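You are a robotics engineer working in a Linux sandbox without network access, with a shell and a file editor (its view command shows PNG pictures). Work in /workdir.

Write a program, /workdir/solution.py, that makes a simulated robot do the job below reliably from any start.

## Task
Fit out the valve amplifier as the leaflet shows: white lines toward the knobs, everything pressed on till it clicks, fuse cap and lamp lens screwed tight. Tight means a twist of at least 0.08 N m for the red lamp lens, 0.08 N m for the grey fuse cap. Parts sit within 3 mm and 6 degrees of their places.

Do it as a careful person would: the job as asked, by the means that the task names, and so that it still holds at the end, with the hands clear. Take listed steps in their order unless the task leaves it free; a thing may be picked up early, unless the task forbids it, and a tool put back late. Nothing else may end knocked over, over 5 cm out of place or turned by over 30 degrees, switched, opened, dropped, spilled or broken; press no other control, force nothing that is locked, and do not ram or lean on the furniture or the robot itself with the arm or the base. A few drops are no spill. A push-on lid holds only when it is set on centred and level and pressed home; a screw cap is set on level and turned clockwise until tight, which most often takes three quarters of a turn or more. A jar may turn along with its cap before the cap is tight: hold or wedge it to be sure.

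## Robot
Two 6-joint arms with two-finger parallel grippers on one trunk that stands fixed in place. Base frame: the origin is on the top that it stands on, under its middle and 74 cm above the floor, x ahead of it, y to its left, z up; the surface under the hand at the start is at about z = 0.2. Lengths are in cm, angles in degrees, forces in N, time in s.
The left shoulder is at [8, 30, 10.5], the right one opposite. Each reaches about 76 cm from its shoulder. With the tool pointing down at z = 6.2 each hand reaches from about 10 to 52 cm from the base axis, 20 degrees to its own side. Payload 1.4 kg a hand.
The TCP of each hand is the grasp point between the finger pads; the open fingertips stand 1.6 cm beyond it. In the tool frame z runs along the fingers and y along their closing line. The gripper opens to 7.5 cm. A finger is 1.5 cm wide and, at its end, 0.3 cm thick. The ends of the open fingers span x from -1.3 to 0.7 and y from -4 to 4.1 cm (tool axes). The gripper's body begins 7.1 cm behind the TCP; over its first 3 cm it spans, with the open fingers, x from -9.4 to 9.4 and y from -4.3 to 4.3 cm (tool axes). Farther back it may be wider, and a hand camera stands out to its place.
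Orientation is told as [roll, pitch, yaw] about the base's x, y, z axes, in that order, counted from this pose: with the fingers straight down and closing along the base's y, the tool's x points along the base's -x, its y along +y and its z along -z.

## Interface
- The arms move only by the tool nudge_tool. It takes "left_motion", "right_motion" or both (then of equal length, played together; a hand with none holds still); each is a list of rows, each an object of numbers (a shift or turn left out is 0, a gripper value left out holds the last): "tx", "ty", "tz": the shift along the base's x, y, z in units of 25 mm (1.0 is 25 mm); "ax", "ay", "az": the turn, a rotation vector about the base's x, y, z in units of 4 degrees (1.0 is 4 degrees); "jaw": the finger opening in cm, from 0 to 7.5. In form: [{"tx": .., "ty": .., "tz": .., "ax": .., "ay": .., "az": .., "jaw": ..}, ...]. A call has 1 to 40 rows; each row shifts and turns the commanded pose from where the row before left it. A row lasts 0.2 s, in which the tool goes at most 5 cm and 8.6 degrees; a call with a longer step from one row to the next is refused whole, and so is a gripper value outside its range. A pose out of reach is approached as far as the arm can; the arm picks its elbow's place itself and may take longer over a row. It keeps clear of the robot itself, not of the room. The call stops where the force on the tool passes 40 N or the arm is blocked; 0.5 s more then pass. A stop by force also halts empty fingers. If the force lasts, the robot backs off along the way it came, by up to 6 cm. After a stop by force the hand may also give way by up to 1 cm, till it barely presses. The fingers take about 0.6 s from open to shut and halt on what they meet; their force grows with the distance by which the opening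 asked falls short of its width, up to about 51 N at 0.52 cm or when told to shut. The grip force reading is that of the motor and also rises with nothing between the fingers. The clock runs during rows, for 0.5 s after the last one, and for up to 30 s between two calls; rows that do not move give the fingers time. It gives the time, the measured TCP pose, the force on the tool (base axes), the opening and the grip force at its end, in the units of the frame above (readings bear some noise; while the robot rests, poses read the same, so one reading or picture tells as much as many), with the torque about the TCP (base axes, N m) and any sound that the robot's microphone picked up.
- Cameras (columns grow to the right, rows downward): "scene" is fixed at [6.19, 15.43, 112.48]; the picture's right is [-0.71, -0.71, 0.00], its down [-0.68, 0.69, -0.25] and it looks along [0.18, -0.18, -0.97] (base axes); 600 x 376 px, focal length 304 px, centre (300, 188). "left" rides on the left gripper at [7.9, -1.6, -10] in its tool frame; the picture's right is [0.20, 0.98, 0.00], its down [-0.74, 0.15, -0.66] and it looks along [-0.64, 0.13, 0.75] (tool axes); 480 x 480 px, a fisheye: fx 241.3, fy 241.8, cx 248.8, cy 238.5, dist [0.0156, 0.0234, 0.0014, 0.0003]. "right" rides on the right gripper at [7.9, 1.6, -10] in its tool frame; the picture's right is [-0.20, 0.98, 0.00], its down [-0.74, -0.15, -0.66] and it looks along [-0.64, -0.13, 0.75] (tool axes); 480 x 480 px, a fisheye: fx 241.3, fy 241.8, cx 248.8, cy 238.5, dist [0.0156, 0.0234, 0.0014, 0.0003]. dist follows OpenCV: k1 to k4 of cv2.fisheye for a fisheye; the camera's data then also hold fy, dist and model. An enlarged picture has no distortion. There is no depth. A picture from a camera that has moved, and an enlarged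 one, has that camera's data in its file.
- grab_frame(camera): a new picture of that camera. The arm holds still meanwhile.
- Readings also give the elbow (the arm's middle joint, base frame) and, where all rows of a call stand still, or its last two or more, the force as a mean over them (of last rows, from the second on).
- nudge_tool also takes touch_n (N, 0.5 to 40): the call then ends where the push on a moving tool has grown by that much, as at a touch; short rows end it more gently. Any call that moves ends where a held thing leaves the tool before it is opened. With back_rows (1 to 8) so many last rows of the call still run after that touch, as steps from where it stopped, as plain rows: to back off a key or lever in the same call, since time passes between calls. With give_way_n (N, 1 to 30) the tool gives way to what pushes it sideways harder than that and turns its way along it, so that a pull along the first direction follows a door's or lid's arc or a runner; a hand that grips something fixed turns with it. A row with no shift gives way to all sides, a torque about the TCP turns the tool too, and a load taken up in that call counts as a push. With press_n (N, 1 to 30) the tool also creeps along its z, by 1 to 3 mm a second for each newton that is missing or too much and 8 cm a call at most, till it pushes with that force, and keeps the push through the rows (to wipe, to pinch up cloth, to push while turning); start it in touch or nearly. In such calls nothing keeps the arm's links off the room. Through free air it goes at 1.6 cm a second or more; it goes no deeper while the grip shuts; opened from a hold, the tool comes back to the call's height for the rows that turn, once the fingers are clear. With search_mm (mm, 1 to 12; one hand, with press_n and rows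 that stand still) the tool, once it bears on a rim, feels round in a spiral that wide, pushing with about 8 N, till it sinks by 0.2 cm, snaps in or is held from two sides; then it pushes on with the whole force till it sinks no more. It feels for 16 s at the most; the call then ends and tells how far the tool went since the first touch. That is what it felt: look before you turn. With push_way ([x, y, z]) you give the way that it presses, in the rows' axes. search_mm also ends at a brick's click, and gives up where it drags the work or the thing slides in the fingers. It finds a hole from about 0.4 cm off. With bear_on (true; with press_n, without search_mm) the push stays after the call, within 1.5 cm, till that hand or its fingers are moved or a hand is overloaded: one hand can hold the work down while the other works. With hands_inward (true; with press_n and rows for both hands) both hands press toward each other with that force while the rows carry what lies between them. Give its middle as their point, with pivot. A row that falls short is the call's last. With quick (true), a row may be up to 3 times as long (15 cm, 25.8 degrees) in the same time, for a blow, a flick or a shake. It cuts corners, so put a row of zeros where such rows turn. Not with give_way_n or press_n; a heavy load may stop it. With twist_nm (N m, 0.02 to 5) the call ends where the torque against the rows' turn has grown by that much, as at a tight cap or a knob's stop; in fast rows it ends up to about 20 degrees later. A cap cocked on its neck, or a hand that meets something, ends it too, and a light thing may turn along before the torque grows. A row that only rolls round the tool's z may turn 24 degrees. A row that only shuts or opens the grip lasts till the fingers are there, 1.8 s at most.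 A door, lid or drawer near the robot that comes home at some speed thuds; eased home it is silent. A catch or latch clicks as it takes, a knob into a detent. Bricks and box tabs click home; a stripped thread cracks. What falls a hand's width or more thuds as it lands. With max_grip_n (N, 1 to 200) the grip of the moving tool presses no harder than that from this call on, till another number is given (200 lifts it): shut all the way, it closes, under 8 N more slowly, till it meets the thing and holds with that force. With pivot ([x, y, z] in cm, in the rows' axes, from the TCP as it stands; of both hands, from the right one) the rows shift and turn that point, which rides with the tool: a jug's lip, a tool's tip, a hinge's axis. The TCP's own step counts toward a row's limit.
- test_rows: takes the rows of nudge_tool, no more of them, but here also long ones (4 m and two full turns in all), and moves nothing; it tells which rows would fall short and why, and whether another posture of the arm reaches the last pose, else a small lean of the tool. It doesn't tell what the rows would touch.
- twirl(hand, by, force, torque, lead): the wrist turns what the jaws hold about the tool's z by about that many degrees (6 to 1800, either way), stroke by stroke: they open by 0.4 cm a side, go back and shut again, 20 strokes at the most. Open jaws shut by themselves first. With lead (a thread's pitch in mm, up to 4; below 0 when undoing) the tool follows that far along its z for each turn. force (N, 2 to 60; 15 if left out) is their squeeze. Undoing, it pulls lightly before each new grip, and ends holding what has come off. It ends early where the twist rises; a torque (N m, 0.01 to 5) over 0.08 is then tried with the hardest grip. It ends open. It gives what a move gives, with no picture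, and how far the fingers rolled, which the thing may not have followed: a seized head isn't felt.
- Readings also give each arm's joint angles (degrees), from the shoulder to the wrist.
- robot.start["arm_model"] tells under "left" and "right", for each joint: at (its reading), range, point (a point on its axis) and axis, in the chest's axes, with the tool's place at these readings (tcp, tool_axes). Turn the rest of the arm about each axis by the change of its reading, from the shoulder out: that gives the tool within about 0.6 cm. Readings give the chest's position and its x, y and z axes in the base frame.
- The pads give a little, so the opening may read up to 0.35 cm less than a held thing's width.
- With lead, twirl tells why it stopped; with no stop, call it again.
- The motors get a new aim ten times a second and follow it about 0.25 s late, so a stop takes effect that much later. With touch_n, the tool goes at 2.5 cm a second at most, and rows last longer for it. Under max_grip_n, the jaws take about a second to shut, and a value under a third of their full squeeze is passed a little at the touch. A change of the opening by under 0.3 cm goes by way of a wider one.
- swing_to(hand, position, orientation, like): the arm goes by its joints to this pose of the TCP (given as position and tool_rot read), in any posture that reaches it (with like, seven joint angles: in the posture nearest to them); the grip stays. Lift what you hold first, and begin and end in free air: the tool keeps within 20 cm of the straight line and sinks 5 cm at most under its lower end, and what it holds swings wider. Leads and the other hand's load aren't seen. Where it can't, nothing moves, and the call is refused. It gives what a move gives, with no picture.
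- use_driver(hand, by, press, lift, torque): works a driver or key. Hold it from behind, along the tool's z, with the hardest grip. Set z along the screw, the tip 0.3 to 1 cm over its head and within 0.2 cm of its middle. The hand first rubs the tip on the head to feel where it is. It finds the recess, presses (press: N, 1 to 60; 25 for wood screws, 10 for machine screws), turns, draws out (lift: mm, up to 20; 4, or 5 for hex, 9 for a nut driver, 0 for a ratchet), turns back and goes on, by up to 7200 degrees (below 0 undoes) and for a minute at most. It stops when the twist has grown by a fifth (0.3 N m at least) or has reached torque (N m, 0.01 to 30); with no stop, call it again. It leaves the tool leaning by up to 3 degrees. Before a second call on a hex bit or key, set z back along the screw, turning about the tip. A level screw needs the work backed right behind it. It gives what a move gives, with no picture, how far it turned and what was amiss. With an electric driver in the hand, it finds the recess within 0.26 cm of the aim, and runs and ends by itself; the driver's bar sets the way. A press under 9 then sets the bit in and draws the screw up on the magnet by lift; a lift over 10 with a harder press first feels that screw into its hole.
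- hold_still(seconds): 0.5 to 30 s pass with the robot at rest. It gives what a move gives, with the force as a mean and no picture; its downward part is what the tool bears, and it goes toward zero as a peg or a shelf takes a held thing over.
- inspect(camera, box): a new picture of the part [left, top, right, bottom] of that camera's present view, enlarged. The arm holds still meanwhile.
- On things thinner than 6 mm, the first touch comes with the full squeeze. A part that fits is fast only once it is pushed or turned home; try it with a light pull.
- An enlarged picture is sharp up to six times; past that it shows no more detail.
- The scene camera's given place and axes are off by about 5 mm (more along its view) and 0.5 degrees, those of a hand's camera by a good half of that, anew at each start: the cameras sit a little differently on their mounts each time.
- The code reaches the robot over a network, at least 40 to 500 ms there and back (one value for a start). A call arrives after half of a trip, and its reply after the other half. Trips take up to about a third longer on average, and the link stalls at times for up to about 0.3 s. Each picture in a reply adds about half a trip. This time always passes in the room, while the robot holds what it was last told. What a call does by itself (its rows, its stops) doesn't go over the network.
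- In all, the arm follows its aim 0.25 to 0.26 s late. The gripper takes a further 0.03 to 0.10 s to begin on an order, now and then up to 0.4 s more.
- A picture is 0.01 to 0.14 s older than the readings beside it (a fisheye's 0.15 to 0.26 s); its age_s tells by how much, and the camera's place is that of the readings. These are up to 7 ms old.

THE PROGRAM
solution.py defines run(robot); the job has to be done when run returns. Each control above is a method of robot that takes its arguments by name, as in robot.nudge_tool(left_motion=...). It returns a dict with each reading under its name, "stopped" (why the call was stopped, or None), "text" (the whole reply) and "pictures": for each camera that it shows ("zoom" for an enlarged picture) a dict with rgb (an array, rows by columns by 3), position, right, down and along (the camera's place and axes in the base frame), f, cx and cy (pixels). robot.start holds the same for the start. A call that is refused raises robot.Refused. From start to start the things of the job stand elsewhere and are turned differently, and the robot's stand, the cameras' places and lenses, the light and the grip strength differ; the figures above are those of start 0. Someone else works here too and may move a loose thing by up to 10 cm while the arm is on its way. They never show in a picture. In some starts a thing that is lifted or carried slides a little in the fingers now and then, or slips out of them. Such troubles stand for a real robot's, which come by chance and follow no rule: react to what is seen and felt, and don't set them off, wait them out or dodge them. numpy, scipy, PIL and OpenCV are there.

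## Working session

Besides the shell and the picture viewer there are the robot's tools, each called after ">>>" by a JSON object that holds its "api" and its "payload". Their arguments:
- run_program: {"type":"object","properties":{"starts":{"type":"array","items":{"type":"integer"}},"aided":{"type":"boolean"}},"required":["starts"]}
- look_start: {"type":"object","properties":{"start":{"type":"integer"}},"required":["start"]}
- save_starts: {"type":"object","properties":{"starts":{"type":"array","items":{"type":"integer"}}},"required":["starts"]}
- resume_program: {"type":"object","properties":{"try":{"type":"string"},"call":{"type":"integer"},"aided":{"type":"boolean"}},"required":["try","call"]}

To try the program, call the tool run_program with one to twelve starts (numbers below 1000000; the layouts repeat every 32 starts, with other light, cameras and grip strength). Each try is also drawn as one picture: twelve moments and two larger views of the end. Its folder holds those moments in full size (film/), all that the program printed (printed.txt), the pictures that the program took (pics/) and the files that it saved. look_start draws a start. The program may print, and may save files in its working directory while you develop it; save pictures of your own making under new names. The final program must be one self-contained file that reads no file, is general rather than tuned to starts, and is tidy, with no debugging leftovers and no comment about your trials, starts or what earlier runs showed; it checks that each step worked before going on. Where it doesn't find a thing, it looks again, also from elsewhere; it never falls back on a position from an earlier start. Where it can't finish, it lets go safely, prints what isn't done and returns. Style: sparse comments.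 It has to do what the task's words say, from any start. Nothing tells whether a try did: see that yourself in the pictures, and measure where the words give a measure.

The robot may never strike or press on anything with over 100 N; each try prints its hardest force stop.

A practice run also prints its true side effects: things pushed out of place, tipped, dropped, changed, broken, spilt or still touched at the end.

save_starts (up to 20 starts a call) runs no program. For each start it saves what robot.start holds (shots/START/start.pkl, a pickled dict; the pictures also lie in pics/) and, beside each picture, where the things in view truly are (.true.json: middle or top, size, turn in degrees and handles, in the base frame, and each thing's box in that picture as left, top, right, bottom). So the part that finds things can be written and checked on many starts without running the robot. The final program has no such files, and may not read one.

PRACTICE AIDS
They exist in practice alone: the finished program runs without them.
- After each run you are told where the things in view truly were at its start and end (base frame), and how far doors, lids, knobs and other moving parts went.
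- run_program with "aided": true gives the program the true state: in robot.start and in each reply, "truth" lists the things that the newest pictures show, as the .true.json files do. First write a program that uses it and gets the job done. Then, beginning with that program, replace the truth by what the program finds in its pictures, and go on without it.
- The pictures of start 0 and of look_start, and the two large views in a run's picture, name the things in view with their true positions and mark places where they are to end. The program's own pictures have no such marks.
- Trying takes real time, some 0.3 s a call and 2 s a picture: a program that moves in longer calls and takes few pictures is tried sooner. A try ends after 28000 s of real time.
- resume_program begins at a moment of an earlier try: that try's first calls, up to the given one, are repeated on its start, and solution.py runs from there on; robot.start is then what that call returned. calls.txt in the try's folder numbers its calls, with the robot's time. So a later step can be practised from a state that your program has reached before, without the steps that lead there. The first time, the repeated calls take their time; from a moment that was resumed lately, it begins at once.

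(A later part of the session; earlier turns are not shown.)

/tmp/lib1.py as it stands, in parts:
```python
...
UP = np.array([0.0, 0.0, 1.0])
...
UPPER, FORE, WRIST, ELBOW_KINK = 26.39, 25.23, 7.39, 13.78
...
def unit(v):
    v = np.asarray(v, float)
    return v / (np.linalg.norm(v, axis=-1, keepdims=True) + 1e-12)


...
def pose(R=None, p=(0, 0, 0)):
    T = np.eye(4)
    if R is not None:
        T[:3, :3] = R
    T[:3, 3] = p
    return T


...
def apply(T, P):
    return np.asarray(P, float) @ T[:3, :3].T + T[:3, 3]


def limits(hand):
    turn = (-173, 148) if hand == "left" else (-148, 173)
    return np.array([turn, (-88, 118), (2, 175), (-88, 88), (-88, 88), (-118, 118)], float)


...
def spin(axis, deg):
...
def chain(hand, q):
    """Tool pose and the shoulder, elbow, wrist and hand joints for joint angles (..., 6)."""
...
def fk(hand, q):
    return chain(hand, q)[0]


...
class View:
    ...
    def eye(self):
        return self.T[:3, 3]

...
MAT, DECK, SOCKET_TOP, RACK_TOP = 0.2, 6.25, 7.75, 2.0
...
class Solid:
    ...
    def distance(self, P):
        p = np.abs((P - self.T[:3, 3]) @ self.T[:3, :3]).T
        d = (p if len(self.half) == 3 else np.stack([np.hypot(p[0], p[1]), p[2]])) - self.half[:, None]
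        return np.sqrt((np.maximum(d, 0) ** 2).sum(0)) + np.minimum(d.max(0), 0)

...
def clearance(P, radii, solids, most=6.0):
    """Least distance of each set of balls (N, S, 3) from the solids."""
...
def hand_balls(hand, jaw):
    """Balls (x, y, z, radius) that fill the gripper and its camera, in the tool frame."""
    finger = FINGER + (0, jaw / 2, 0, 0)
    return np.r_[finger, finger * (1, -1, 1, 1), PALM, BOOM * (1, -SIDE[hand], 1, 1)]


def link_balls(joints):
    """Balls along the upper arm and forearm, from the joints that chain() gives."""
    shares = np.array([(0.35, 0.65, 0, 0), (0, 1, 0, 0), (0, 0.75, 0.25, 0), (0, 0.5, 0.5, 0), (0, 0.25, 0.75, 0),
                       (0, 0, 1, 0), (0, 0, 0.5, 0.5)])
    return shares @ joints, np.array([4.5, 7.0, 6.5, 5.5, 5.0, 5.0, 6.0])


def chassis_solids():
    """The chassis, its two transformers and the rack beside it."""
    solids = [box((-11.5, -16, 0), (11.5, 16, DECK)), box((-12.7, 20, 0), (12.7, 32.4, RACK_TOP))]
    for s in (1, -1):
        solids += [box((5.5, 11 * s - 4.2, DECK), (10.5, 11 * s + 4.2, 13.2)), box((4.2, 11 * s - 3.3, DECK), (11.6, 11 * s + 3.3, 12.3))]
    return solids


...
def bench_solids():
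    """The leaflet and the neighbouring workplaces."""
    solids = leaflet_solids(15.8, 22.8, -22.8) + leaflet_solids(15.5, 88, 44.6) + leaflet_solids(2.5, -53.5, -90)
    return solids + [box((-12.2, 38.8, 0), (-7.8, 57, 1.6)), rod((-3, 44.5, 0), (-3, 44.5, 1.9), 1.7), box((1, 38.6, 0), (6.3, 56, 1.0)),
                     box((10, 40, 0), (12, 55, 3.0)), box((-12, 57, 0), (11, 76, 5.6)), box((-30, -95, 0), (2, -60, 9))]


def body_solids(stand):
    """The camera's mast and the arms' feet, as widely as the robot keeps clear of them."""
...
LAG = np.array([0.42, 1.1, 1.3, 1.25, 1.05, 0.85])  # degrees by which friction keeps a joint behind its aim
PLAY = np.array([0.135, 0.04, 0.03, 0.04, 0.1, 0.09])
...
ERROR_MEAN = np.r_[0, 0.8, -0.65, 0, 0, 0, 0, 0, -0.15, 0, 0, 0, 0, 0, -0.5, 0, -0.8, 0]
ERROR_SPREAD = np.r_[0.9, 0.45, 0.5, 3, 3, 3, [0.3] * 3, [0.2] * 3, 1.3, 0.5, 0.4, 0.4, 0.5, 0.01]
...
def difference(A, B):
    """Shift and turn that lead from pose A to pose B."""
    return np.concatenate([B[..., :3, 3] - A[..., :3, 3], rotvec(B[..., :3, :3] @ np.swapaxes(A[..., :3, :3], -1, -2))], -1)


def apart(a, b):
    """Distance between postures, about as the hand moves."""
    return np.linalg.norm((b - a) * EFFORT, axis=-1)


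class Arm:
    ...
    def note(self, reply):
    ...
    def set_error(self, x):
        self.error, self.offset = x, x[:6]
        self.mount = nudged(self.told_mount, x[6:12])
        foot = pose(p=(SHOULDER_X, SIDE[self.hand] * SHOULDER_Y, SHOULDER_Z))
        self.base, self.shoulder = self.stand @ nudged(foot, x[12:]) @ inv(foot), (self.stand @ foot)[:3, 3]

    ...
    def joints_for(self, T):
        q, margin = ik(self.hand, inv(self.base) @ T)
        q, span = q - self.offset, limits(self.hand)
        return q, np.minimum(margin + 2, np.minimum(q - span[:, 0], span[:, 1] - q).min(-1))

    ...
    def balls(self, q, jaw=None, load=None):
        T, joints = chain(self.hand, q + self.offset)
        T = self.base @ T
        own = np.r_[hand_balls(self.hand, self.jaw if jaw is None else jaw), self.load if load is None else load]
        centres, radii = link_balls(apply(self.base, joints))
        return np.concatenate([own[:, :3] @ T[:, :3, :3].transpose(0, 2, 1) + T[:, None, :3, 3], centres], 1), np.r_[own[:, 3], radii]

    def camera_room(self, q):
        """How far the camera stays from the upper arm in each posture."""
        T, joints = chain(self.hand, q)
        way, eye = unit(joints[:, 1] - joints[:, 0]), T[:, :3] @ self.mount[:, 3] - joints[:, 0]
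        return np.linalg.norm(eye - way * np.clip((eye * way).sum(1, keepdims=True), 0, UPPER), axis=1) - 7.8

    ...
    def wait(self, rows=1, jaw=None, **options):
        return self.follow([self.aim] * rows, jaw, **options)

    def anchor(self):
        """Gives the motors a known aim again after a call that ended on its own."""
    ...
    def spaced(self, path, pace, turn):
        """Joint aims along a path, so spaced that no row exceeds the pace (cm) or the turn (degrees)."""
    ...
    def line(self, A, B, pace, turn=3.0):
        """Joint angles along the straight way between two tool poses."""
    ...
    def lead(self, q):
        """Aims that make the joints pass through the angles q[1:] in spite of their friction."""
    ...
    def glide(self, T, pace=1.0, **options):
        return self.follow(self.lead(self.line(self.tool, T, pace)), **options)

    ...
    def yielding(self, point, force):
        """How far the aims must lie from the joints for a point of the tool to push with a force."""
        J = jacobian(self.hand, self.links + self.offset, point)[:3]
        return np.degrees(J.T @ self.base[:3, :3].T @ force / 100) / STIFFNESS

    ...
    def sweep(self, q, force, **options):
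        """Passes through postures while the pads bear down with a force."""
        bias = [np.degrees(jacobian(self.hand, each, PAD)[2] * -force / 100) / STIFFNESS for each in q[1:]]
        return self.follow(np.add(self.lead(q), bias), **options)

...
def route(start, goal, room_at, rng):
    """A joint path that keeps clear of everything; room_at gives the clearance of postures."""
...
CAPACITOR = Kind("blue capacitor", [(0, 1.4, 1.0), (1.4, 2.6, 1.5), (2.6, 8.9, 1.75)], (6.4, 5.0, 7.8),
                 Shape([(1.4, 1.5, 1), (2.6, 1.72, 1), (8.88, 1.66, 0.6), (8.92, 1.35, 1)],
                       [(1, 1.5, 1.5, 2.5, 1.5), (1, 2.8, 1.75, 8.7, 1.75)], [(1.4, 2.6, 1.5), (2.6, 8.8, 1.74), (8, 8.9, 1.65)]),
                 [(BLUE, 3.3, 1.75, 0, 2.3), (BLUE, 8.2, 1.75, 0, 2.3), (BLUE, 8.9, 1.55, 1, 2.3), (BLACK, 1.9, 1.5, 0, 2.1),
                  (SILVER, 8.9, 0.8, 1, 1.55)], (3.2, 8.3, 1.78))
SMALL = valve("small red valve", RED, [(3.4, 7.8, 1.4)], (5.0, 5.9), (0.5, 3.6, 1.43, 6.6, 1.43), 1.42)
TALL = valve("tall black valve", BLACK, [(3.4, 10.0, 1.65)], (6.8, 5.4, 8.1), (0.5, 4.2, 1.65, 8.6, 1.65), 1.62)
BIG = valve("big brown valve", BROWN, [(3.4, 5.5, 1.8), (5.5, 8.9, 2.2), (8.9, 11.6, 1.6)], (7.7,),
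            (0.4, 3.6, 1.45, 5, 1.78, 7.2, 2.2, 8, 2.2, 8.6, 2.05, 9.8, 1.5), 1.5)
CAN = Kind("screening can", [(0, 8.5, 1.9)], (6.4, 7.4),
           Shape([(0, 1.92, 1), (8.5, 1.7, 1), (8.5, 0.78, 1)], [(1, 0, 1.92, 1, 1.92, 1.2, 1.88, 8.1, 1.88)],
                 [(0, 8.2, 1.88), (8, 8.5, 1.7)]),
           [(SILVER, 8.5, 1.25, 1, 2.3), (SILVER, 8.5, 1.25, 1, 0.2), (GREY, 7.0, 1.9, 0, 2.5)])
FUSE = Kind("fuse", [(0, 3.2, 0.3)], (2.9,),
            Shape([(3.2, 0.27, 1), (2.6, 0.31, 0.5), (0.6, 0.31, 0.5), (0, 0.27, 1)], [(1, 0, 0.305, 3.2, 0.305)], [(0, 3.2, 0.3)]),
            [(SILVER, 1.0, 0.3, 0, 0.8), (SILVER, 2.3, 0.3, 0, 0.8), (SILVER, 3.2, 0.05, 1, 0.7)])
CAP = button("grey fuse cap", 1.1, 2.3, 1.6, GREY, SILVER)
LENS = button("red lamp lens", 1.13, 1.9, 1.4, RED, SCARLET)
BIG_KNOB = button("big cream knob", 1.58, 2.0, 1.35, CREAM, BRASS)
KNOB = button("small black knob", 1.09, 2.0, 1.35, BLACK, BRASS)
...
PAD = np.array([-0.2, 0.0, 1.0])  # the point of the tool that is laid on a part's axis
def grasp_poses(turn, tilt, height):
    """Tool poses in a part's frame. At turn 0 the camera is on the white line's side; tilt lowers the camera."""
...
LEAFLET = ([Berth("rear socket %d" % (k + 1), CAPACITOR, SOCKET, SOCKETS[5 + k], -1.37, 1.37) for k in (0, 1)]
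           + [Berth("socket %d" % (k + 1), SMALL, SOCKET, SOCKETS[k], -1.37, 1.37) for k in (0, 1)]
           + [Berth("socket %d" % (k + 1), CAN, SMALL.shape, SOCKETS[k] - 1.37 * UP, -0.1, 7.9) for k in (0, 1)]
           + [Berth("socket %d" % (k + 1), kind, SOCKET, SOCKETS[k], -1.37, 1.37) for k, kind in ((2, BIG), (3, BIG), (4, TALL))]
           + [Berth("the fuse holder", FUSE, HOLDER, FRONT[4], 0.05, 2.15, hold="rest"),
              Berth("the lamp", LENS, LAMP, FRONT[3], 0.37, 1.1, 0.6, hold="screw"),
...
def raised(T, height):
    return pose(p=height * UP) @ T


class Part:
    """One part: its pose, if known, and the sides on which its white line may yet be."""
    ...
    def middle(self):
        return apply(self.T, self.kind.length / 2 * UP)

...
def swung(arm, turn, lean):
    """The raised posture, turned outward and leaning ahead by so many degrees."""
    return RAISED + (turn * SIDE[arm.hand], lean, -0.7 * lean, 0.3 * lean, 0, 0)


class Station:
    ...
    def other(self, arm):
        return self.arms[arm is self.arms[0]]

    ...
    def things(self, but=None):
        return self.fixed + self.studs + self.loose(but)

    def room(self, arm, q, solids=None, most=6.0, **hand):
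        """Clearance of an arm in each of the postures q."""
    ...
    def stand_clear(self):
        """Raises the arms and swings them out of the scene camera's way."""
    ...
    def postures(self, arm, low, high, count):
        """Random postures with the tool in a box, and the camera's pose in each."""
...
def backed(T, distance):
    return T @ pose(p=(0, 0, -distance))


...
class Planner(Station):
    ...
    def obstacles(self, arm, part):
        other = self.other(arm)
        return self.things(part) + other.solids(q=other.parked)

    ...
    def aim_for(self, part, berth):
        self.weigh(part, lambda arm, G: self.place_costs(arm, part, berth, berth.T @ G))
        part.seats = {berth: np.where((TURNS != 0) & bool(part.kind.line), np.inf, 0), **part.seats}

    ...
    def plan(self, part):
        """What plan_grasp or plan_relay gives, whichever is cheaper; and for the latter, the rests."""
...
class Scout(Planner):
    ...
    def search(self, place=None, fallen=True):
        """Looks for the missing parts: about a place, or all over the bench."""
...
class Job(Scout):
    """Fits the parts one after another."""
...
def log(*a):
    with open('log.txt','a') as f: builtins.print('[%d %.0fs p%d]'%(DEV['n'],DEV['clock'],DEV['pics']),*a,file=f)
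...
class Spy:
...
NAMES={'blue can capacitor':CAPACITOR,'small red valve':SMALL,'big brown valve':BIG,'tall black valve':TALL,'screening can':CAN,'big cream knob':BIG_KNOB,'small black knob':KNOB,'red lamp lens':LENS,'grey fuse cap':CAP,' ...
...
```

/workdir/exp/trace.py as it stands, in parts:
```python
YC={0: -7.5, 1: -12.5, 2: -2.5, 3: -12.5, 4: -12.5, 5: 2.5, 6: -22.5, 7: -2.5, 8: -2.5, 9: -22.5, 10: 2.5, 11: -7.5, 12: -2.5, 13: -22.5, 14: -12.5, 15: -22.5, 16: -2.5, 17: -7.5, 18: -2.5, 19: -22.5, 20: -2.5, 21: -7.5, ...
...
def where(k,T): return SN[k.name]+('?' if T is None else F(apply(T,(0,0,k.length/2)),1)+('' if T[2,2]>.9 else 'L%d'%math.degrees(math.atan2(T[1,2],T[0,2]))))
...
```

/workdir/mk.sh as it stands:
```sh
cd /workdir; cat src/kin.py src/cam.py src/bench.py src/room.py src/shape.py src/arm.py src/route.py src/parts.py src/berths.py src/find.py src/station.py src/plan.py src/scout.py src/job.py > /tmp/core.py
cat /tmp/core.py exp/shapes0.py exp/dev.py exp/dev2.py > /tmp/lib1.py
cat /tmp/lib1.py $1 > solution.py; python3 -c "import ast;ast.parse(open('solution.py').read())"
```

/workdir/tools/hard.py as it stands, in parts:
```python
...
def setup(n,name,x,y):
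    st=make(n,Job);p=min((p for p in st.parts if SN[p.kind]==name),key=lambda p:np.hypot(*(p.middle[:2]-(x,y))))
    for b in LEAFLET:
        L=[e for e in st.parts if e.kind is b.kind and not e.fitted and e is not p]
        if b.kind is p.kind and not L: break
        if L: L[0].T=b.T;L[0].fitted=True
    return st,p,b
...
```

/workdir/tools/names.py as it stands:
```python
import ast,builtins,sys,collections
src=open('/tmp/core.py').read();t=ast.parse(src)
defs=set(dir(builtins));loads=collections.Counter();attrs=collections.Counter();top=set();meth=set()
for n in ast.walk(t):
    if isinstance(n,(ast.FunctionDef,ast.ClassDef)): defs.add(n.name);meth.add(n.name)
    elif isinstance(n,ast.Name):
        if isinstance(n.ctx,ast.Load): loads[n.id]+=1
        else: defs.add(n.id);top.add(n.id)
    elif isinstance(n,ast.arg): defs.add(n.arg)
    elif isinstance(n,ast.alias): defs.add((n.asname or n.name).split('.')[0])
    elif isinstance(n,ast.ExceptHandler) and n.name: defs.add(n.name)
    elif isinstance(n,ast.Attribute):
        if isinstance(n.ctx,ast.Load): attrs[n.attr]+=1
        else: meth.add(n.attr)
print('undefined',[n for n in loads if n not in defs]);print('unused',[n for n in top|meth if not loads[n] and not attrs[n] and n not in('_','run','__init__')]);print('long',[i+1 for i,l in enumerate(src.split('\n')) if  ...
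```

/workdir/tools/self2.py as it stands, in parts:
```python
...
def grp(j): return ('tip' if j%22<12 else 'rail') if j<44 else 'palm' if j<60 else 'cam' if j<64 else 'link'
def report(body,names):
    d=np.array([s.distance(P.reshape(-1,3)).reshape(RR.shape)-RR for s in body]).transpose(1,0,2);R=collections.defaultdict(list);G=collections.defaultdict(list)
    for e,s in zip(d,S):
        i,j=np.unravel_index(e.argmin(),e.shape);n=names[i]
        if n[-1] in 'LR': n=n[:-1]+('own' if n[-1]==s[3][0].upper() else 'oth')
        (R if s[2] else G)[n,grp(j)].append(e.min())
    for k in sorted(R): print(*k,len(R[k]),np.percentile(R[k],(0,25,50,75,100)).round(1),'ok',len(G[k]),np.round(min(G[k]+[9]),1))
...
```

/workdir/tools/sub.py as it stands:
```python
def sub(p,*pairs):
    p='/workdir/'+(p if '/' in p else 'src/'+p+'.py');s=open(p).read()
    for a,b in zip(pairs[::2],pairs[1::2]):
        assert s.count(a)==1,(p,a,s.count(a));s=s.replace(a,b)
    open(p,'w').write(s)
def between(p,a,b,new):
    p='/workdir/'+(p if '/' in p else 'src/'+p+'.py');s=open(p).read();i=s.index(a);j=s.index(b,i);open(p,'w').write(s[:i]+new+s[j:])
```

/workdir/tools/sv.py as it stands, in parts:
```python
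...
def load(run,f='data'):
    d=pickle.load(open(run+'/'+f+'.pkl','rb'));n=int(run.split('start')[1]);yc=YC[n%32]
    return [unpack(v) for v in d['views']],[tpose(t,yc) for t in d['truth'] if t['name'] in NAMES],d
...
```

```bash
cd /workdir; cat > /tmp/t.py <<'E'
import sys;sys.path[:0]=['tools']
from self2 import *
body=body_solids(np.eye(4));names='foot mast p1L p2L p3L shL p1R p2R p3R shR'.split()
for h,q,jaw in (('right',[-51,-40,141,70,-5,-29],6.2),('right',[26,-32,150,61,0,-36],4.6)):
    T,J=chain(h,np.array(q,float));hb=hand_balls(h,jaw);c,r=link_balls(J);p=np.r_[apply(T,hb[:,:3]),c];r=np.r_[hb[:,3],r]
    d=np.array([s.distance(p)-r for s in body]);o=np.argsort(d,axis=None)[:5]
    print([(names[i],grp(j),j,round(float(d[i,j]),1)) for i,j in zip(*np.unravel_index(o,d.shape))])
report(body,names)
E
python3 /tmp/t.py | sed 's/np.int64//g'
```

```text
[('p3R', 'tip', (24), 0.2), ('p3R', 'tip', (27), 0.3), ('shR', 'palm', (53), 0.5), ('shR', 'cam', (60), 0.6), ('p3R', 'tip', (23), 0.8)]
[('shR', 'palm', (53), 0.1), ('shR', 'rail', (43), 0.2), ('shR', 'rail', (39), 0.4), ('shR', 'rail', (36), 0.8), ('p3R', 'rail', (39), 1.3)]
foot cam 14 [-1.5 -1.  -0.3 -0.   0.4] ok 47 -1.3
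foot rail 8 [-0.4 -0.   0.2  0.3  1.7] ok 38 -0.3
foot tip 71 [-0.9 -0.4 -0.1  0.3  1.3] ok 84 -0.7
mast cam 35 [-2.  -0.6 -0.4 -0.   0.9] ok 228 -2.0
mast link 5 [-1.   1.1  1.4  1.9  2.5] ok 54 -1.2
mast palm 1 [0.3 0.3 0.3 0.3 0.3] ok 28 0.2
mast rail 45 [-1.4 -0.2  0.1  0.3  1. ] ok 217 -0.9
mast tip 38 [-0.6 -0.   0.3  0.6  1.1] ok 39 -0.7
p1oth tip 6 [-1.2 -1.1 -1.  -0.9 -0. ] ok 8 -0.2
p1own cam 2 [-0.9 -0.8 -0.7 -0.6 -0.6] ok 5 -2.1
p1own rail 8 [-1.2 -1.  -0.7  0.1  0.7] ok 4 -1.7
p1own tip 25 [-1.4 -0.8 -0.3  0.4  1.2] ok 8 -1.0
p2oth rail 1 [0.1 0.1 0.1 0.1 0.1] ok 7 1.6
p2oth tip 21 [-0.9  0.   0.3  0.6  1.2] ok 11 -0.5
p2own cam 17 [-1.7 -1.1  0.   0.3  1. ] ok 10 -1.7
p2own palm 4 [-1.6 -1.4 -1.1 -0.8 -0.7] ok 0 9
p2own rail 55 [-1.7 -0.7 -0.3  0.2  1.3] ok 6 -1.1
p2own tip 112 [-1.1 -0.4  0.1  0.9  1.5] ok 17 -0.4
p3oth rail 1 [-1. -1. -1. -1. -1.] ok 3 0.6
p3oth tip 10 [-0.5 -0.4 -0.1  0.2  0.9] ok 7 -0.2
p3own cam 1 [-0.7 -0.7 -0.7 -0.7 -0.7] ok 3 -0.9
p3own palm 2 [-0.9 -0.7 -0.5 -0.3 -0.1] ok 0 9
p3own rail 68 [-1.4 -0.8 -0.4 -0.1  0.7] ok 43 -1.1
p3own tip 21 [-1.  -0.3 -0.2 -0.   0.6] ok 9 -0.8
shoth rail 28 [-2.1 -1.5 -1.  -0.6  2.7] ok 90 -2.6
shoth tip 7 [-1.5 -1.1 -0.7 -0.5  4.5] ok 6 -1.4
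shown link 3 [-2.1 -1.8 -1.4 -0.8 -0.2] ok 20 -1.5
shown palm 63 [-1.4 -0.5 -0.2  0.3  0.9] ok 74 -1.9
shown rail 303 [-2.5 -0.6 -0.1  0.3  1. ] ok 231 -2.0
shown tip 3 [0.3 0.4 0.5 0.5 0.5] ok 3 0.7
```

```bash
cd /workdir; python3 - <<'E'
import sys;sys.path[:0]=['tools']
from sub import sub,between
sub('arm','''        self.sights, self.barred = [], np.zeros((0, 6))
''','''        self.sights, self.barred, self.margins = [], np.zeros((0, 6)), np.zeros(0)
''','''        self.aim, self.adrift = self.q.copy(), True
        self.set_error(ERROR_MEAN)''','''        self.aim, self.drift = self.q.copy(), np.inf
        self.set_error(ERROR_MEAN)''',
'''ERROR_MEAN = ''','''ERROR_MEAN = ''',
'''            self.aim, self.adrift = aim, bool(self.reply["stopped"])''','''            self.aim, self.drift = aim, np.inf if self.reply["stopped"] else 0''',
'''    def anchor(self):
        """Gives the motors a known aim again after a call that ended on its own."""
''','''    def anchor(self, rows=1000):
        """Gives the motors a known aim again, after a call that ended on its own or after so many rows."""
        if self.drift < rows:
            return
''','''        if self.adrift:
            self.anchor()
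        way = path[-1] - path[-2]
        end = path[-1] + LAG * np.clip(way, -0.8, 0.8)
        if not self.follow(self.spaced([self.aim] + list(path[1:-1]) + [end], 4.2, 8.2), jaw):
''','''        self.anchor(120)
        end = path[-1] + LAG * np.clip(path[-1] - path[-2], -0.8, 0.8)
        aims = self.spaced([self.aim] + list(path[1:-1]) + [end], 4.2, 8.2)
        self.vet(aims)
        if not self.follow(aims, jaw):
''')
between('arm','    def balls(','    def solids(','''    def balls(self, q, base, jaw=None, load=None):
        T, joints = chain(self.hand, q)
        T = base @ T
        own = np.r_[hand_balls(self.hand, self.jaw if jaw is None else jaw), self.load if load is None else load]
        centres, radii = link_balls(apply(base, joints))
        return np.concatenate([own[:, :3] @ T[:, :3, :3].transpose(0, 2, 1) + T[:, None, :3, 3], centres], 1), np.r_[own[:, 3], radii]

    def body_room(self, q, **hand):
        """How far the arm stays from the robot's body, and the camera from the upper arm, going by the readings."""
        T, joints = chain(self.hand, q)
        way, eye = unit(joints[:, 1] - joints[:, 0]), T[:, :3] @ self.mount[:, 3] - joints[:, 0]
        camera = np.linalg.norm(eye - way * np.clip((eye * way).sum(1, keepdims=True), 0, UPPER), axis=1) - 7.3
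        return np.minimum(clearance(*self.balls(q, np.eye(4), **hand), BODY) + 0.5, camera)

    def leeway(self, q, **hand):
        """The body room that is left beyond what the robot has refused in like postures."""
        refused = self.margins * (1 - (apart(q[:, None], self.barred) / 16) ** 2)
        return self.body_room(q, **hand) - refused.max(1, initial=0)

''')
between('arm','    def follow(','    def wait(','''    def rows(self, aims, jaw):
        T = fk(self.hand, np.r_[[self.aim], aims])
        steps = difference(T[:-1], T[1:]) / np.repeat([2.5, 4.0], 3)
        rows = [dict(zip(("tx", "ty", "tz", "ax", "ay", "az"), map(float, step))) for step in steps]
        if jaw is not None:
            rows[0]["jaw"] = self.jaw = float(np.clip(jaw, 0, 7.5))
        return {self.hand + "_motion": rows}

    def bar(self, reply, aims):
        """Notes the aims that the robot refuses as too near its body; tells whether there are any."""
        refusal = re.search(r"row ([\\d, ]+) \\(row \\d+: the arm would meet the robot", reply["text"])
        if refusal:
            q = aims[[min(int(row), len(aims)) - 1 for row in refusal[1].split(",")]]
            self.barred = np.r_[self.barred, q]
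            self.margins = np.r_[self.margins, np.maximum(self.body_room(q, load=NO_LOAD), 0) + 0.2]
        return bool(refusal)

    def vet(self, aims):
        """Asks the robot about a way that passes near its body."""
        aims = np.array(aims)[::-math.ceil(len(aims) / 40)][::-1]
        if self.leeway(aims).min() < 2.5 and self.bar(self.robot.test_rows(**self.rows(aims, self.jaw)), aims):
            raise Barred("the %s arm would come too near the robot's body" % self.hand)

    def follow(self, aims, jaw=None, **options):
        """Plays joint aims as rows; tells whether all of them ran."""
        span = limits(self.hand)
        aims = np.array(self.spaced([self.aim] + list(np.clip(aims, span[:, 0] + 0.2, span[:, 1] - 0.2)), 4.8, 8.4))
        for at in range(0, len(aims), 40):
            part = aims[at:at + 40]
            reply = self.note(self.robot.nudge_tool(**self.rows(part, jaw), **options))
            moved = np.ptp(np.r_[[self.aim], part], axis=0) > 4
            self.aim, self.drift = part[-1], self.drift + len(part)
            self.links = np.where(moved, self.q - np.clip(self.aim - self.q, -PLAY, PLAY), self.links)
            if self.bar(reply, part) or reply["stopped"] or "out of reach" in reply["text"]:
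                self.aim, self.drift = self.q.copy(), np.inf
                return False
        return True

''')
sub('arm','''        self.load = np.zeros((0, 4))
''','''        self.load = NO_LOAD
''','''

def read_pose(''','''BODY = body_solids(np.eye(4))
NO_LOAD = np.zeros((0, 4))


def read_pose(''','''class Stuck(Exception):''','''class Barred(Snag):
    """The robot would refuse a move."""


class Stuck(Exception):''')
sub('plan','NO_LOAD = np.zeros((0, 4))\n','',
'''            body = np.min([clearance(*arm.balls(each, jaw, NO_LOAD), self.body, 5.0) for each in q] + [arm.leeway(q[0]) - 2], 0)
''','''            body = np.min([arm.leeway(each, jaw=jaw, load=NO_LOAD) for each in q], 0, initial=5)
''')
sub('station','''        P, radii = arm.balls(q, **hand)
        if solids is None:
            solids = self.things() + self.unknown + self.other(arm).solids()
        return np.min([clearance(P, radii, solids, most), (P[..., 2] - radii).min(1) - MAT, arm.camera_room(q), arm.leeway(q)], 0)
''','''        P, radii = arm.balls(q + arm.offset, arm.base, **hand)
        solids = [s for s in solids or self.things() + self.unknown + self.other(arm).solids() if s not in self.body]
        return np.min([clearance(P, radii, solids, most), (P[..., 2] - radii).min(1) - MAT, arm.leeway(q, **hand)], 0)
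''')
sub('job','''            if arm.adrift:
                arm.anchor()
            arm.glide(T, 0.8)''','''            arm.anchor()
            arm.glide(T, 0.8)''','''            if arm.adrift:
                arm.anchor()
            arm.sweep(''','''            arm.anchor()
            arm.sweep(''','''            if not arm.follow(arm.lead(q) + arm.yielding(PAD, pull * UP)):
                arm.anchor()
''','''            arm.follow(arm.lead(q) + arm.yielding(PAD, pull * UP))
            arm.anchor()
''','''        self.way_out = arm, arm.tool
        arm.glide(T @ G, min(0.8, spare))''','''        arm.vet(arm.lead(np.r_[arm.line(arm.tool, T @ G, 0.8), arm.line(T @ G, raised(T @ G, 3.0), 0.6)]))
        self.way_out = arm, arm.tool
        arm.glide(T @ G, min(0.8, spare))''')
E
grep -n "adrift\|camera_room\|\.balls(" src/*.py
cat > exp/r16.py <<'E'

def run(robot):
    sys.path[:0]=['/workdir/tools'];import lay
    from yc import YC
    s=int(os.getcwd().split('start')[-1]);here=os.getcwd();rng=np.random.default_rng(s)
    st=Job(Spy(robot));st.stand_clear();st.unknown=[]
    SN=dict(zip((CAPACITOR,SMALL,TALL,BIG,CAN,CAP,LENS,BIG_KNOB,KNOB,FUSE),'C r T B can cap lens K k f'.split()))
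    CASES=[(3,'can',-22,-26),(3,'lens',-20,-15),(6,'k',-21,-13),(6,'k',-22,-1),(9,'T',-20,1),(11,'can',-20,-20),(11,'B',-20,36),(11,'T',-26,20),(18,'r',-24,22),(25,'C',-20,30),(30,'k',-20,-11),(31,'cap',-20,-12)]
    for n,name,x,y in CASES:
        os.chdir('/workdir');L=lay.load(n);os.chdir(here)
        stand=pose(p=(-35,-YC[n],0));st.body=body_solids(stand);st.fixed=chassis_solids()+bench_solids()+st.body;st.parts=[]
        for a in st.arms: a.stand=stand;a.set_error(ERROR_MEAN+ERROR_SPREAD*rng.normal(size=18)*np.r_[np.ones(12),.4,np.ones(5)]);a.barred,a.margins=np.zeros((0,6)),np.zeros(0)
        for t in L:
            if t['name'] in NAMES and 'cartr' not in t['name']:
                k=NAMES[t['name']];tilt=t.get('tilt') or 0;R=spin(2,t['yaw']-90)@spin(1,tilt if tilt>30 else 0)
                p=Part(k);p.T=pose(R,np.array(t['centre'])-[35,YC[n],0]-R[:,2]*k.length/2);st.parts.append(p);p.unseen&=not p.upright
        p=min((p for p in st.parts if SN[p.kind]==name),key=lambda p:np.hypot(*(p.middle[:2]-(x,y))))
        for b in LEAFLET:
            L=[e for e in st.parts if e.kind is b.kind and not e.fitted and e is not p]
            if b.kind is p.kind and not L: break
            if L: L[0].T=b.T;L[0].fitted=True
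        st.aim_for(p,b);o=[];t0=time.process_time()
        for it in range(10):
            (c,arm,G,jaw),r=st.plan(p)
            if not arm: o.append('INF');break
            T=p.T@G;B=backed(T,p.kind.standoff);q=np.r_[arm.line(B,T,.8),arm.line(T,raised(T,3),.6)];arm.wait(2,jaw)
            tag='%s%.0f%s b%.1f'%(arm.hand[0],c,'R' if r else '',arm.body_room(q).min())
            S=st.things()+st.other(arm).solids()
            try: path=route(arm.q,q[0],lambda via:st.room(arm,via,S),st.rng)
            except NoWay: o.append(tag+' noway');continue
            way=arm.spaced([arm.aim]+list(path[1:]),9,18);n0=len(arm.barred)
            try: arm.vet(way+arm.lead(q));o.append(tag+' OK');break
            except Barred: o.append(tag+' x%d%s m%.1f'%(len(arm.barred)-n0,'w' if apart(arm.barred[n0],q).min()>2 else '',arm.margins[n0:].max()))
        log(n,name,x,y,'cpu%.0f'%(time.process_time()-t0),' | '.join(o))
E
sh mk.sh exp/r16.py; python3 tools/names.py
```

```text
src/arm.py:120:        return np.minimum(clearance(*self.balls(q, np.eye(4), **hand), BODY) + 0.5, camera)
src/station.py:41:        P, radii = arm.balls(q + arm.offset, arm.base, **hand)
undefined []
unused ['on_plane']
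long []
```

>>> {"api": "run_program", "payload": {"starts": [3,8]}}

```text
start 3: the program ran to its end; ended at 55 s after 42 calls; force stops 0; side effects: none; picture: runs/029_start3/film.png
truly, at the start (base frame, cm): blue can capacitor middle [38.2, 16.9, 5.0], turned -84.0 degrees; blue can capacitor middle [39.3, 24.6, 4.6], turned 31.0 degrees; small red valve middle [33.0, 24.9, 4.1], turned 31.0 degrees; small red valve middle [15.0, 15.5, 3.9], turned -95.0 degrees; screening can middle [13.1, -38.0, 4.3], turned -66.0 degrees; screening can middle [49.8, -40.5, 4.4], turned 7.0 degrees; big brown valve middle [58.9, 20.8, 2.0], turned 83.0 degrees; big brown valve middle [13.0, 6.6, 2.0], turned -4.0 degrees; tall black valve middle [53.3, 12.3, 1.7], turned 97.0 degrees; grey fuse cap middle [43.9, -39.4, 1.3], turned 149.0 degrees; red lamp lens middle [14.8, -27.9, 1.0], turned 11.0 degrees; big cream knob middle [44.3, -56.0, 1.0], turned -157.0 degrees; small black knob middle [10.5, -12.6, 1.0], turned 26.0 degrees; small black knob middle [35.0, -41.2, 1.2], turned 84.0 degrees; black test lead middle [20.1, -54.5, 0.4]; clamp bridge middle [39.0, 34.5, 0.6], turned -93.0 degrees
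truly, at the end (base frame, cm): blue can capacitor middle [38.2, 16.9, 5.0], turned -84.0 degrees; blue can capacitor middle [39.3, 24.6, 4.6], turned 31.0 degrees; small red valve middle [33.0, 24.9, 4.1], turned 31.0 degrees; small red valve middle [15.0, 15.5, 3.9], turned -95.0 degrees; screening can middle [13.1, -38.0, 4.3], turned -66.0 degrees; screening can middle [49.8, -40.5, 4.4], turned 7.0 degrees; big brown valve middle [58.9, 20.8, 2.0], turned 83.0 degrees; big brown valve middle [13.0, 6.6, 2.0], turned -4.0 degrees; tall black valve middle [53.3, 12.3, 1.7], turned 97.0 degrees; grey fuse cap middle [43.9, -39.4, 1.3], turned 149.0 degrees; red lamp lens middle [14.8, -27.9, 1.0], turned 11.0 degrees; big cream knob middle [44.3, -56.0, 1.0], turned -157.0 degrees; small black knob middle [10.5, -12.6, 1.0], turned 26.0 degrees; small black knob middle [35.0, -41.2, 1.2], turned 84.0 degrees; green plug middle [10.7, -70.3, 0.8], turned 90.0 degrees; black spindle hub middle [26.5, 66.5, 0.8], turned 90.0 degrees

start 8: the program ran to its end; ended at 42 s after 30 calls; force stops 0; side effects: none; picture: runs/029_start8/film.png
truly, at the start (base frame, cm): white cartridge fuse middle [25.4, 20.5, 1.8], turned 90.0 degrees; blue can capacitor middle [12.7, 11.2, 4.5], turned 15.0 degrees; blue can capacitor middle [31.8, 20.5, 5.0], turned -72.0 degrees; small red valve middle [53.2, 22.1, 3.9], turned 167.0 degrees; small red valve middle [35.2, 34.2, 4.1], turned -101.0 degrees; screening can middle [21.8, -31.7, 4.4], turned 157.0 degrees; screening can middle [59.6, -30.3, 4.3], turned -30.0 degrees; big brown valve middle [44.6, 26.9, 6.4], turned -78.0 degrees; big brown valve middle [43.2, 34.5, 2.5], turned 165.0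 degrees; tall black valve middle [28.1, 38.1, 1.8], turned -7.0 degrees; grey fuse cap middle [18.5, -10.5, 1.2], turned 7.0 degrees; red lamp lens middle [18.8, -20.9, 1.0], turned -13.0 degrees; big cream knob middle [29.1, -22.5, 1.2], turned 124.0 degrees; small black knob middle [39.7, -30.6, 1.2], turned 111.0 degrees; small black knob middle [11.2, -12.3, 1.0], turned -180.0 degrees; clamp bridge middle [39.1, 44.5, 0.6], turned -94.0 degrees
truly, at the end (base frame, cm): white cartridge fuse middle [25.4, 20.5, 1.8], turned 90.0 degrees; blue can capacitor middle [12.7, 11.2, 4.5], turned 15.0 degrees; blue can capacitor middle [31.8, 20.5, 5.0], turned -72.0 degrees; small red valve middle [53.2, 22.1, 3.9], turned 167.0 degrees; small red valve middle [35.2, 34.2, 4.1], turned -101.0 degrees; screening can middle [21.8, -31.7, 4.4], turned 157.0 degrees; screening can middle [59.6, -30.3, 4.3], turned -30.0 degrees; big brown valve middle [44.6, 26.9, 6.4], turned -78.0 degrees; big brown valve middle [43.2, 34.5, 2.5], turned 165.0 degrees; tall black valve middle [28.1, 38.1, 1.8], turned -7.0 degrees; grey fuse cap middle [18.5, -10.5, 1.2], turned 7.0 degrees; red lamp lens middle [18.8, -20.9, 1.0], turned -13.0 degrees; big cream knob middle [29.1, -22.5, 1.2], turned 124.0 degrees; small black knob middle [39.7, -30.6, 1.2], turned 111.0 degrees; small black knob middle [11.2, -12.3, 1.0], turned -180.0 degrees; test supply middle [25.0, -67.8, 3.0], turned -90.0 degrees
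```

```bash
cd /workdir; cat runs/029*/log.txt | cut -c1-330
```

```text
[6 12s p0]   TEXT test_rows None ['every row is in reach']
[6 12s p0] 3 can -22 -26 cpu0 r9 b0.8 OK
[6 12s p0] 3 lens -20 -15 cpu2 INF
[8 16s p0]   TEXT test_rows None ["right hand would fall short: row 7, 8, 9, 10, 11, 12 (row 7: the arm would meet the robot's body; short by 0.4 cm and 0.0 degrees; another posture of the arm reaches the last pose)"]
[10 18s p0]   TEXT test_rows None ["right hand would fall short: row 7, 8, 9, 10, 11, 12, 13, 14, 15, 16, 17, 18 (row 7: the arm would meet the robot's body; short by 0.8 cm and 3.0 degrees; no clear posture reaches the last pose from here; it does with the tool turned by [-9.0, 12.0, 0.0] degrees about the base axes)"]
[12 20s p0]   TEXT test_rows None ["right hand would fall short: row 8, 9, 10, 11, 12, 13, 14, 15, 16, 17, 18, 19 (row 8: the arm would meet the robot's body; short by 0.4 cm and 1.0 degrees; no clear posture reaches the last pose from here; it does with the tool turned by [-13.0, 8.0, -1.0] degrees about the base axes)"]
[14 22s p0]   TEXT test_rows None ['every row is in reach']
[14 22s p0] 6 k -21 -13 cpu3 r10 b0.7 x6 m1.4 | r11 b0.6 x12 m0.9 | r13 b0.3 x12 m0.6 | r13 b0.9 OK
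[16 24s p0]   TEXT test_rows None ['every row is in reach']
[16 24s p0] 6 k -22 -1 cpu1 l9 b1.5 OK
[18 29s p0]   TEXT test_rows None ['every row is in reach']
[18 29s p0] 9 T -20 1 cpu1 r18 b0.6 OK
[20 30s p0]   TEXT test_rows None ['every row is in reach']
[20 30s p0] 11 can -20 -20 cpu0 l15 b0.5 OK
[22 33s p0]   TEXT test_rows None ['every row is in reach']
[22 33s p0] 11 B -20 36 cpu0 l23 b1.0 OK
[24 36s p0]   TEXT test_rows None ['every row is in reach']
[24 36s p0] 11 T -26 20 cpu1 l19 b2.3 OK
[26 38s p0]   TEXT test_rows None ['every row is in reach']
[26 38s p0] 18 r -24 22 cpu0 r13 b2.5 OK
[28 41s p0]   TEXT test_rows None ["left hand would fall short: row 8, 9, 10, 11, 12, 13, 14, 15, 16, 17, 18 (row 8: the arm would meet the robot's body; short by 0.8 cm and 1.0 degrees; no clear posture reaches the last pose from here; it does with the tool turned by [-30.0, 0.0, 2.0] degrees about the base axes)"]
[30 43s p0]   TEXT test_rows None ["left hand would fall short: row 14, 15, 16, 17, 18 (row 14: the arm would meet the robot's body; short by 0.5 cm and 0.0 degrees; another posture of the arm reaches the last pose)"]
[32 44s p0]   TEXT test_rows None ["left hand would fall short: row 18, 19 (row 18: the arm would meet the robot's body; short by 0.7 cm and 0.0 degrees; another posture of the arm reaches the last pose)"]
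[34 46s p0]   TEXT test_rows None ['every row is in reach']
[34 46s p0] 25 C -20 30 cpu1 l18 b0.8 x11 m1.4 | l20 b0.4 x5 m1.0 | l23 b0.7 x2 m0.9 | r24 b0.3 OK
[36 48s p0]   TEXT test_rows None ['every row is in reach']
[36 48s p0] 30 k -20 -11 cpu0 l7 b2.7 OK
[38 50s p0]   TEXT test_rows None ["right hand would fall short: row 6, 7, 8, 9, 10, 11, 12, 13, 14, 15, 16, 17 (row 6: the arm would meet the robot's body; short by 0.5 cm and 1.0 degrees; no clear posture reaches the last pose from here; it does with the tool turned by [-15.0, 3.0, -1.0] degrees about the base axes)"]
[40 52s p0]   TEXT test_rows None ["right hand would fall short: row 6, 7, 8, 9, 10, 11, 12, 13, 14, 15, 16, 17 (row 6: the arm would meet the robot's body; short by 0.6 cm and 1.0 degrees; no clear posture reaches the last pose from here; it does with the tool turned by [-9.0, 11.0, 5.0] degrees about the base axes)"]
[42 55s p0]   TEXT test_rows None ['every row is in reach']
[42 55s p0] 31 cap -20 -12 cpu3 r12 b0.3 x12 m0.8 | r19 b0.1 x12 m1.1 | l17R b1.9 OK
[6 11s p0]   TEXT test_rows None ['every row is in reach']
[6 11s p0] 3 can -22 -26 cpu0 r14R b2.0 OK
[8 13s p0]   TEXT test_rows None ['every row is in reach']
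[8 13s p0] 3 lens -20 -15 cpu0 r6 b2.1 OK
[10 15s p0]   TEXT test_rows None ['every row is in reach']
[10 15s p0] 6 k -21 -13 cpu1 r11 b0.8 OK
[12 18s p0]   TEXT test_rows None ["left hand would fall short: row 23, 24, 25, 26, 27 (row 23: the arm would meet the robot's body; short by 1.6 cm and 0.0 degrees; another posture of the arm reaches the last pose)"]
[12 18s p0] 6 k -22 -1 cpu4 l32R b0.1 x5 m0.6 | INF
[14 23s p0]   TEXT test_rows None ['every row is in reach']
[14 23s p0] 9 T -20 1 cpu0 r15 b2.0 OK
[16 25s p0]   TEXT test_rows None ['left hand would fall short: row 20, 21, 22 (row 20: the arm would meet the other arm; short by 0.9 cm and 0.0 degrees; another posture of the arm reaches the last pose)']
[16 25s p0] 11 can -20 -20 cpu0 l16 b0.2 OK
[18 28s p0]   TEXT test_rows None ['every row is in reach']
[18 28s p0] 11 B -20 36 cpu1 r27 b1.7 OK
[20 32s p0]   TEXT test_rows None ['every row is in reach']
[20 32s p0] 11 T -26 20 cpu1 l21 b0.6 OK
[22 34s p0]   TEXT test_rows None ['every row is in reach']
[22 34s p0] 18 r -24 22 cpu0 l9 b1.1 OK
[24 36s p0]   TEXT test_rows None ['every row is in reach']
[24 36s p0] 25 C -20 30 cpu0 r22 b0.3 OK
[26 38s p0]   TEXT test_rows None ['every row is in reach']
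[26 38s p0] 30 k -20 -11 cpu0 l6 b2.1 OK
[28 40s p0]   TEXT test_rows None ["right hand would fall short: row 7, 8, 9, 10, 11, 12, 13, 14, 15, 17 (row 7: the arm would meet the robot's body; short by 1.3 cm and 1.0 degrees; no clear posture reaches the last pose from here; it does with the tool turned by [-14.0, 5.0, -1.0] degrees about the base axes)"]
[30 42s p0]   TEXT test_rows None ['every row is in reach']
[30 42s p0] 31 cap -20 -12 cpu1 r9 b1.0 x10 m1.3 | r13 b1.4 OK
```

```bash
cd /workdir; sh mk.sh exp/trace.py; cat > tools/hard2.py <<'E'
import sys;sys.path[:0]=['tools']
from hard import *
CASES=[(3,'can',-22,-26),(3,'lens',-20,-15),(6,'k',-21,-13),(6,'k',-22,-1),(9,'T',-20,1),(11,'can',-20,-20),(11,'B',-20,36),(11,'T',-26,20),(18,'r',-24,22),(25,'C',-20,30),(30,'k',-20,-11),(31,'cap',-20,-12)]
def errs(st,rng):
    for a in st.arms: a.parked=swung(a,75,0);a.set_error(ERROR_MEAN+ERROR_SPREAD*rng.normal(size=18)*np.r_[np.ones(12),.4,np.ones(5)])
if __name__=='__main__':
  for seed,case in ((3,1),(8,3)):
    rng=np.random.default_rng(seed);rng.normal(size=36*case)
    st,p,b=setup(*CASES[case]);errs(st,rng);k=p.kind;print(CASES[case],[a.error.round(1)[[0,1,2,3,4,5,12,13,14]] for a in st.arms])
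    st.aim_for(p,b);print(st.plan(p)[0][0])
    turn,tilt,h=np.meshgrid(np.arange(-180,180,5.),np.arange(-80,81,5.),[k.grips[0]],indexing='ij');T=p.T@grasp_poses(turn,tilt,h)
    for arm in st.arms:
        W=np.array([T,backed(T,k.standoff),raised(T,3)]);q,m=arm.joints_for(W);ok=m.min(0)>3;S=[s for s in st.obstacles(arm,p) if s not in st.body];jaw=2*k.radius+.7
        C=[]
        for w in range(3):
            P,r=arm.balls(q[w][ok]+arm.offset,arm.base,jaw);C.append(np.array([(s.distance(P.reshape(-1,3)).reshape(len(P),-1)-r).min(1) for s in S]+[(P[...,2]-r-.2).min(1),arm.body_room(q[w][ok],jaw=jaw)]))
        C=np.array(C);c=C.min((0,1))
        for i in np.argsort(-c)[:4]:
            w,a=np.unravel_index(C[:,:,i].argmin(),C.shape[:2])
            print('   ',arm.hand,'room %.2f'%c[i],'n>0',(c>0).sum(),'turn',turn[ok][i],'tilt',tilt[ok][i],'m %.0f'%m.min(0)[ok][i],'way',w,S[a].T[:3,3].round() if a<len(S) else ['table','body'][a-len(S)])
E
python3 tools/hard2.py
```

```text
(3, 'lens', -20, -15) [array([-2.5,  1.3, -1.1, -5. ,  0.8,  2.1,  0.1,  0.6, -0.6]), array([-0.2,  0.4, -0.5, -7.5,  2.1,  1.5,  0.4,  0.6, -1.4])]
inf
    left room -1.15 n>0 0 turn 140.0 tilt 55.0 m 46 way 0 table
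    left room -1.40 n>0 0 turn 145.0 tilt 55.0 m 51 way 2 [-29. -16.  22.]
    left room -1.65 n>0 0 turn 150.0 tilt 55.0 m 54 way 2 [-29. -16.  22.]
    left room -1.65 n>0 0 turn 135.0 tilt 55.0 m 41 way 1 [0. 0. 3.]
    right room -0.82 n>0 0 turn -135.0 tilt 15.0 m 5 way 0 body
    right room -0.90 n>0 0 turn -140.0 tilt 15.0 m 4 way 0 body
    right room -0.92 n>0 0 turn -145.0 tilt 15.0 m 3 way 0 body
    right room -1.23 n>0 0 turn -45.0 tilt 15.0 m 4 way 0 body
(6, 'k', -22, -1) [array([ 0.2,  0.2, -1.1,  0.3,  1.8, -4. , -0.2,  0.6, -0.9]), array([ 0.3,  0.7, -0.3, -3.4,  2.4, -2. ,  0.5, -0.1, -0.9])]
31.773473806286816
    left room -0.03 n>0 0 turn 65.0 tilt 50.0 m 50 way 0 body
    left room -0.12 n>0 0 turn 70.0 tilt 50.0 m 54 way 0 body
    left room -0.19 n>0 0 turn 75.0 tilt 50.0 m 58 way 0 body
    left room -0.24 n>0 0 turn 60.0 tilt 45.0 m 42 way 1 [0. 0. 3.]
    right room -0.30 n>0 0 turn -180.0 tilt -5.0 m 12 way 0 body
    right room -0.46 n>0 0 turn -180.0 tilt -10.0 m 12 way 0 [0. 0. 3.]
    right room -0.51 n>0 0 turn -70.0 tilt -10.0 m 12 way 0 body
    right room -0.54 n>0 0 turn -65.0 tilt -20.0 m 10 way 0 body
```

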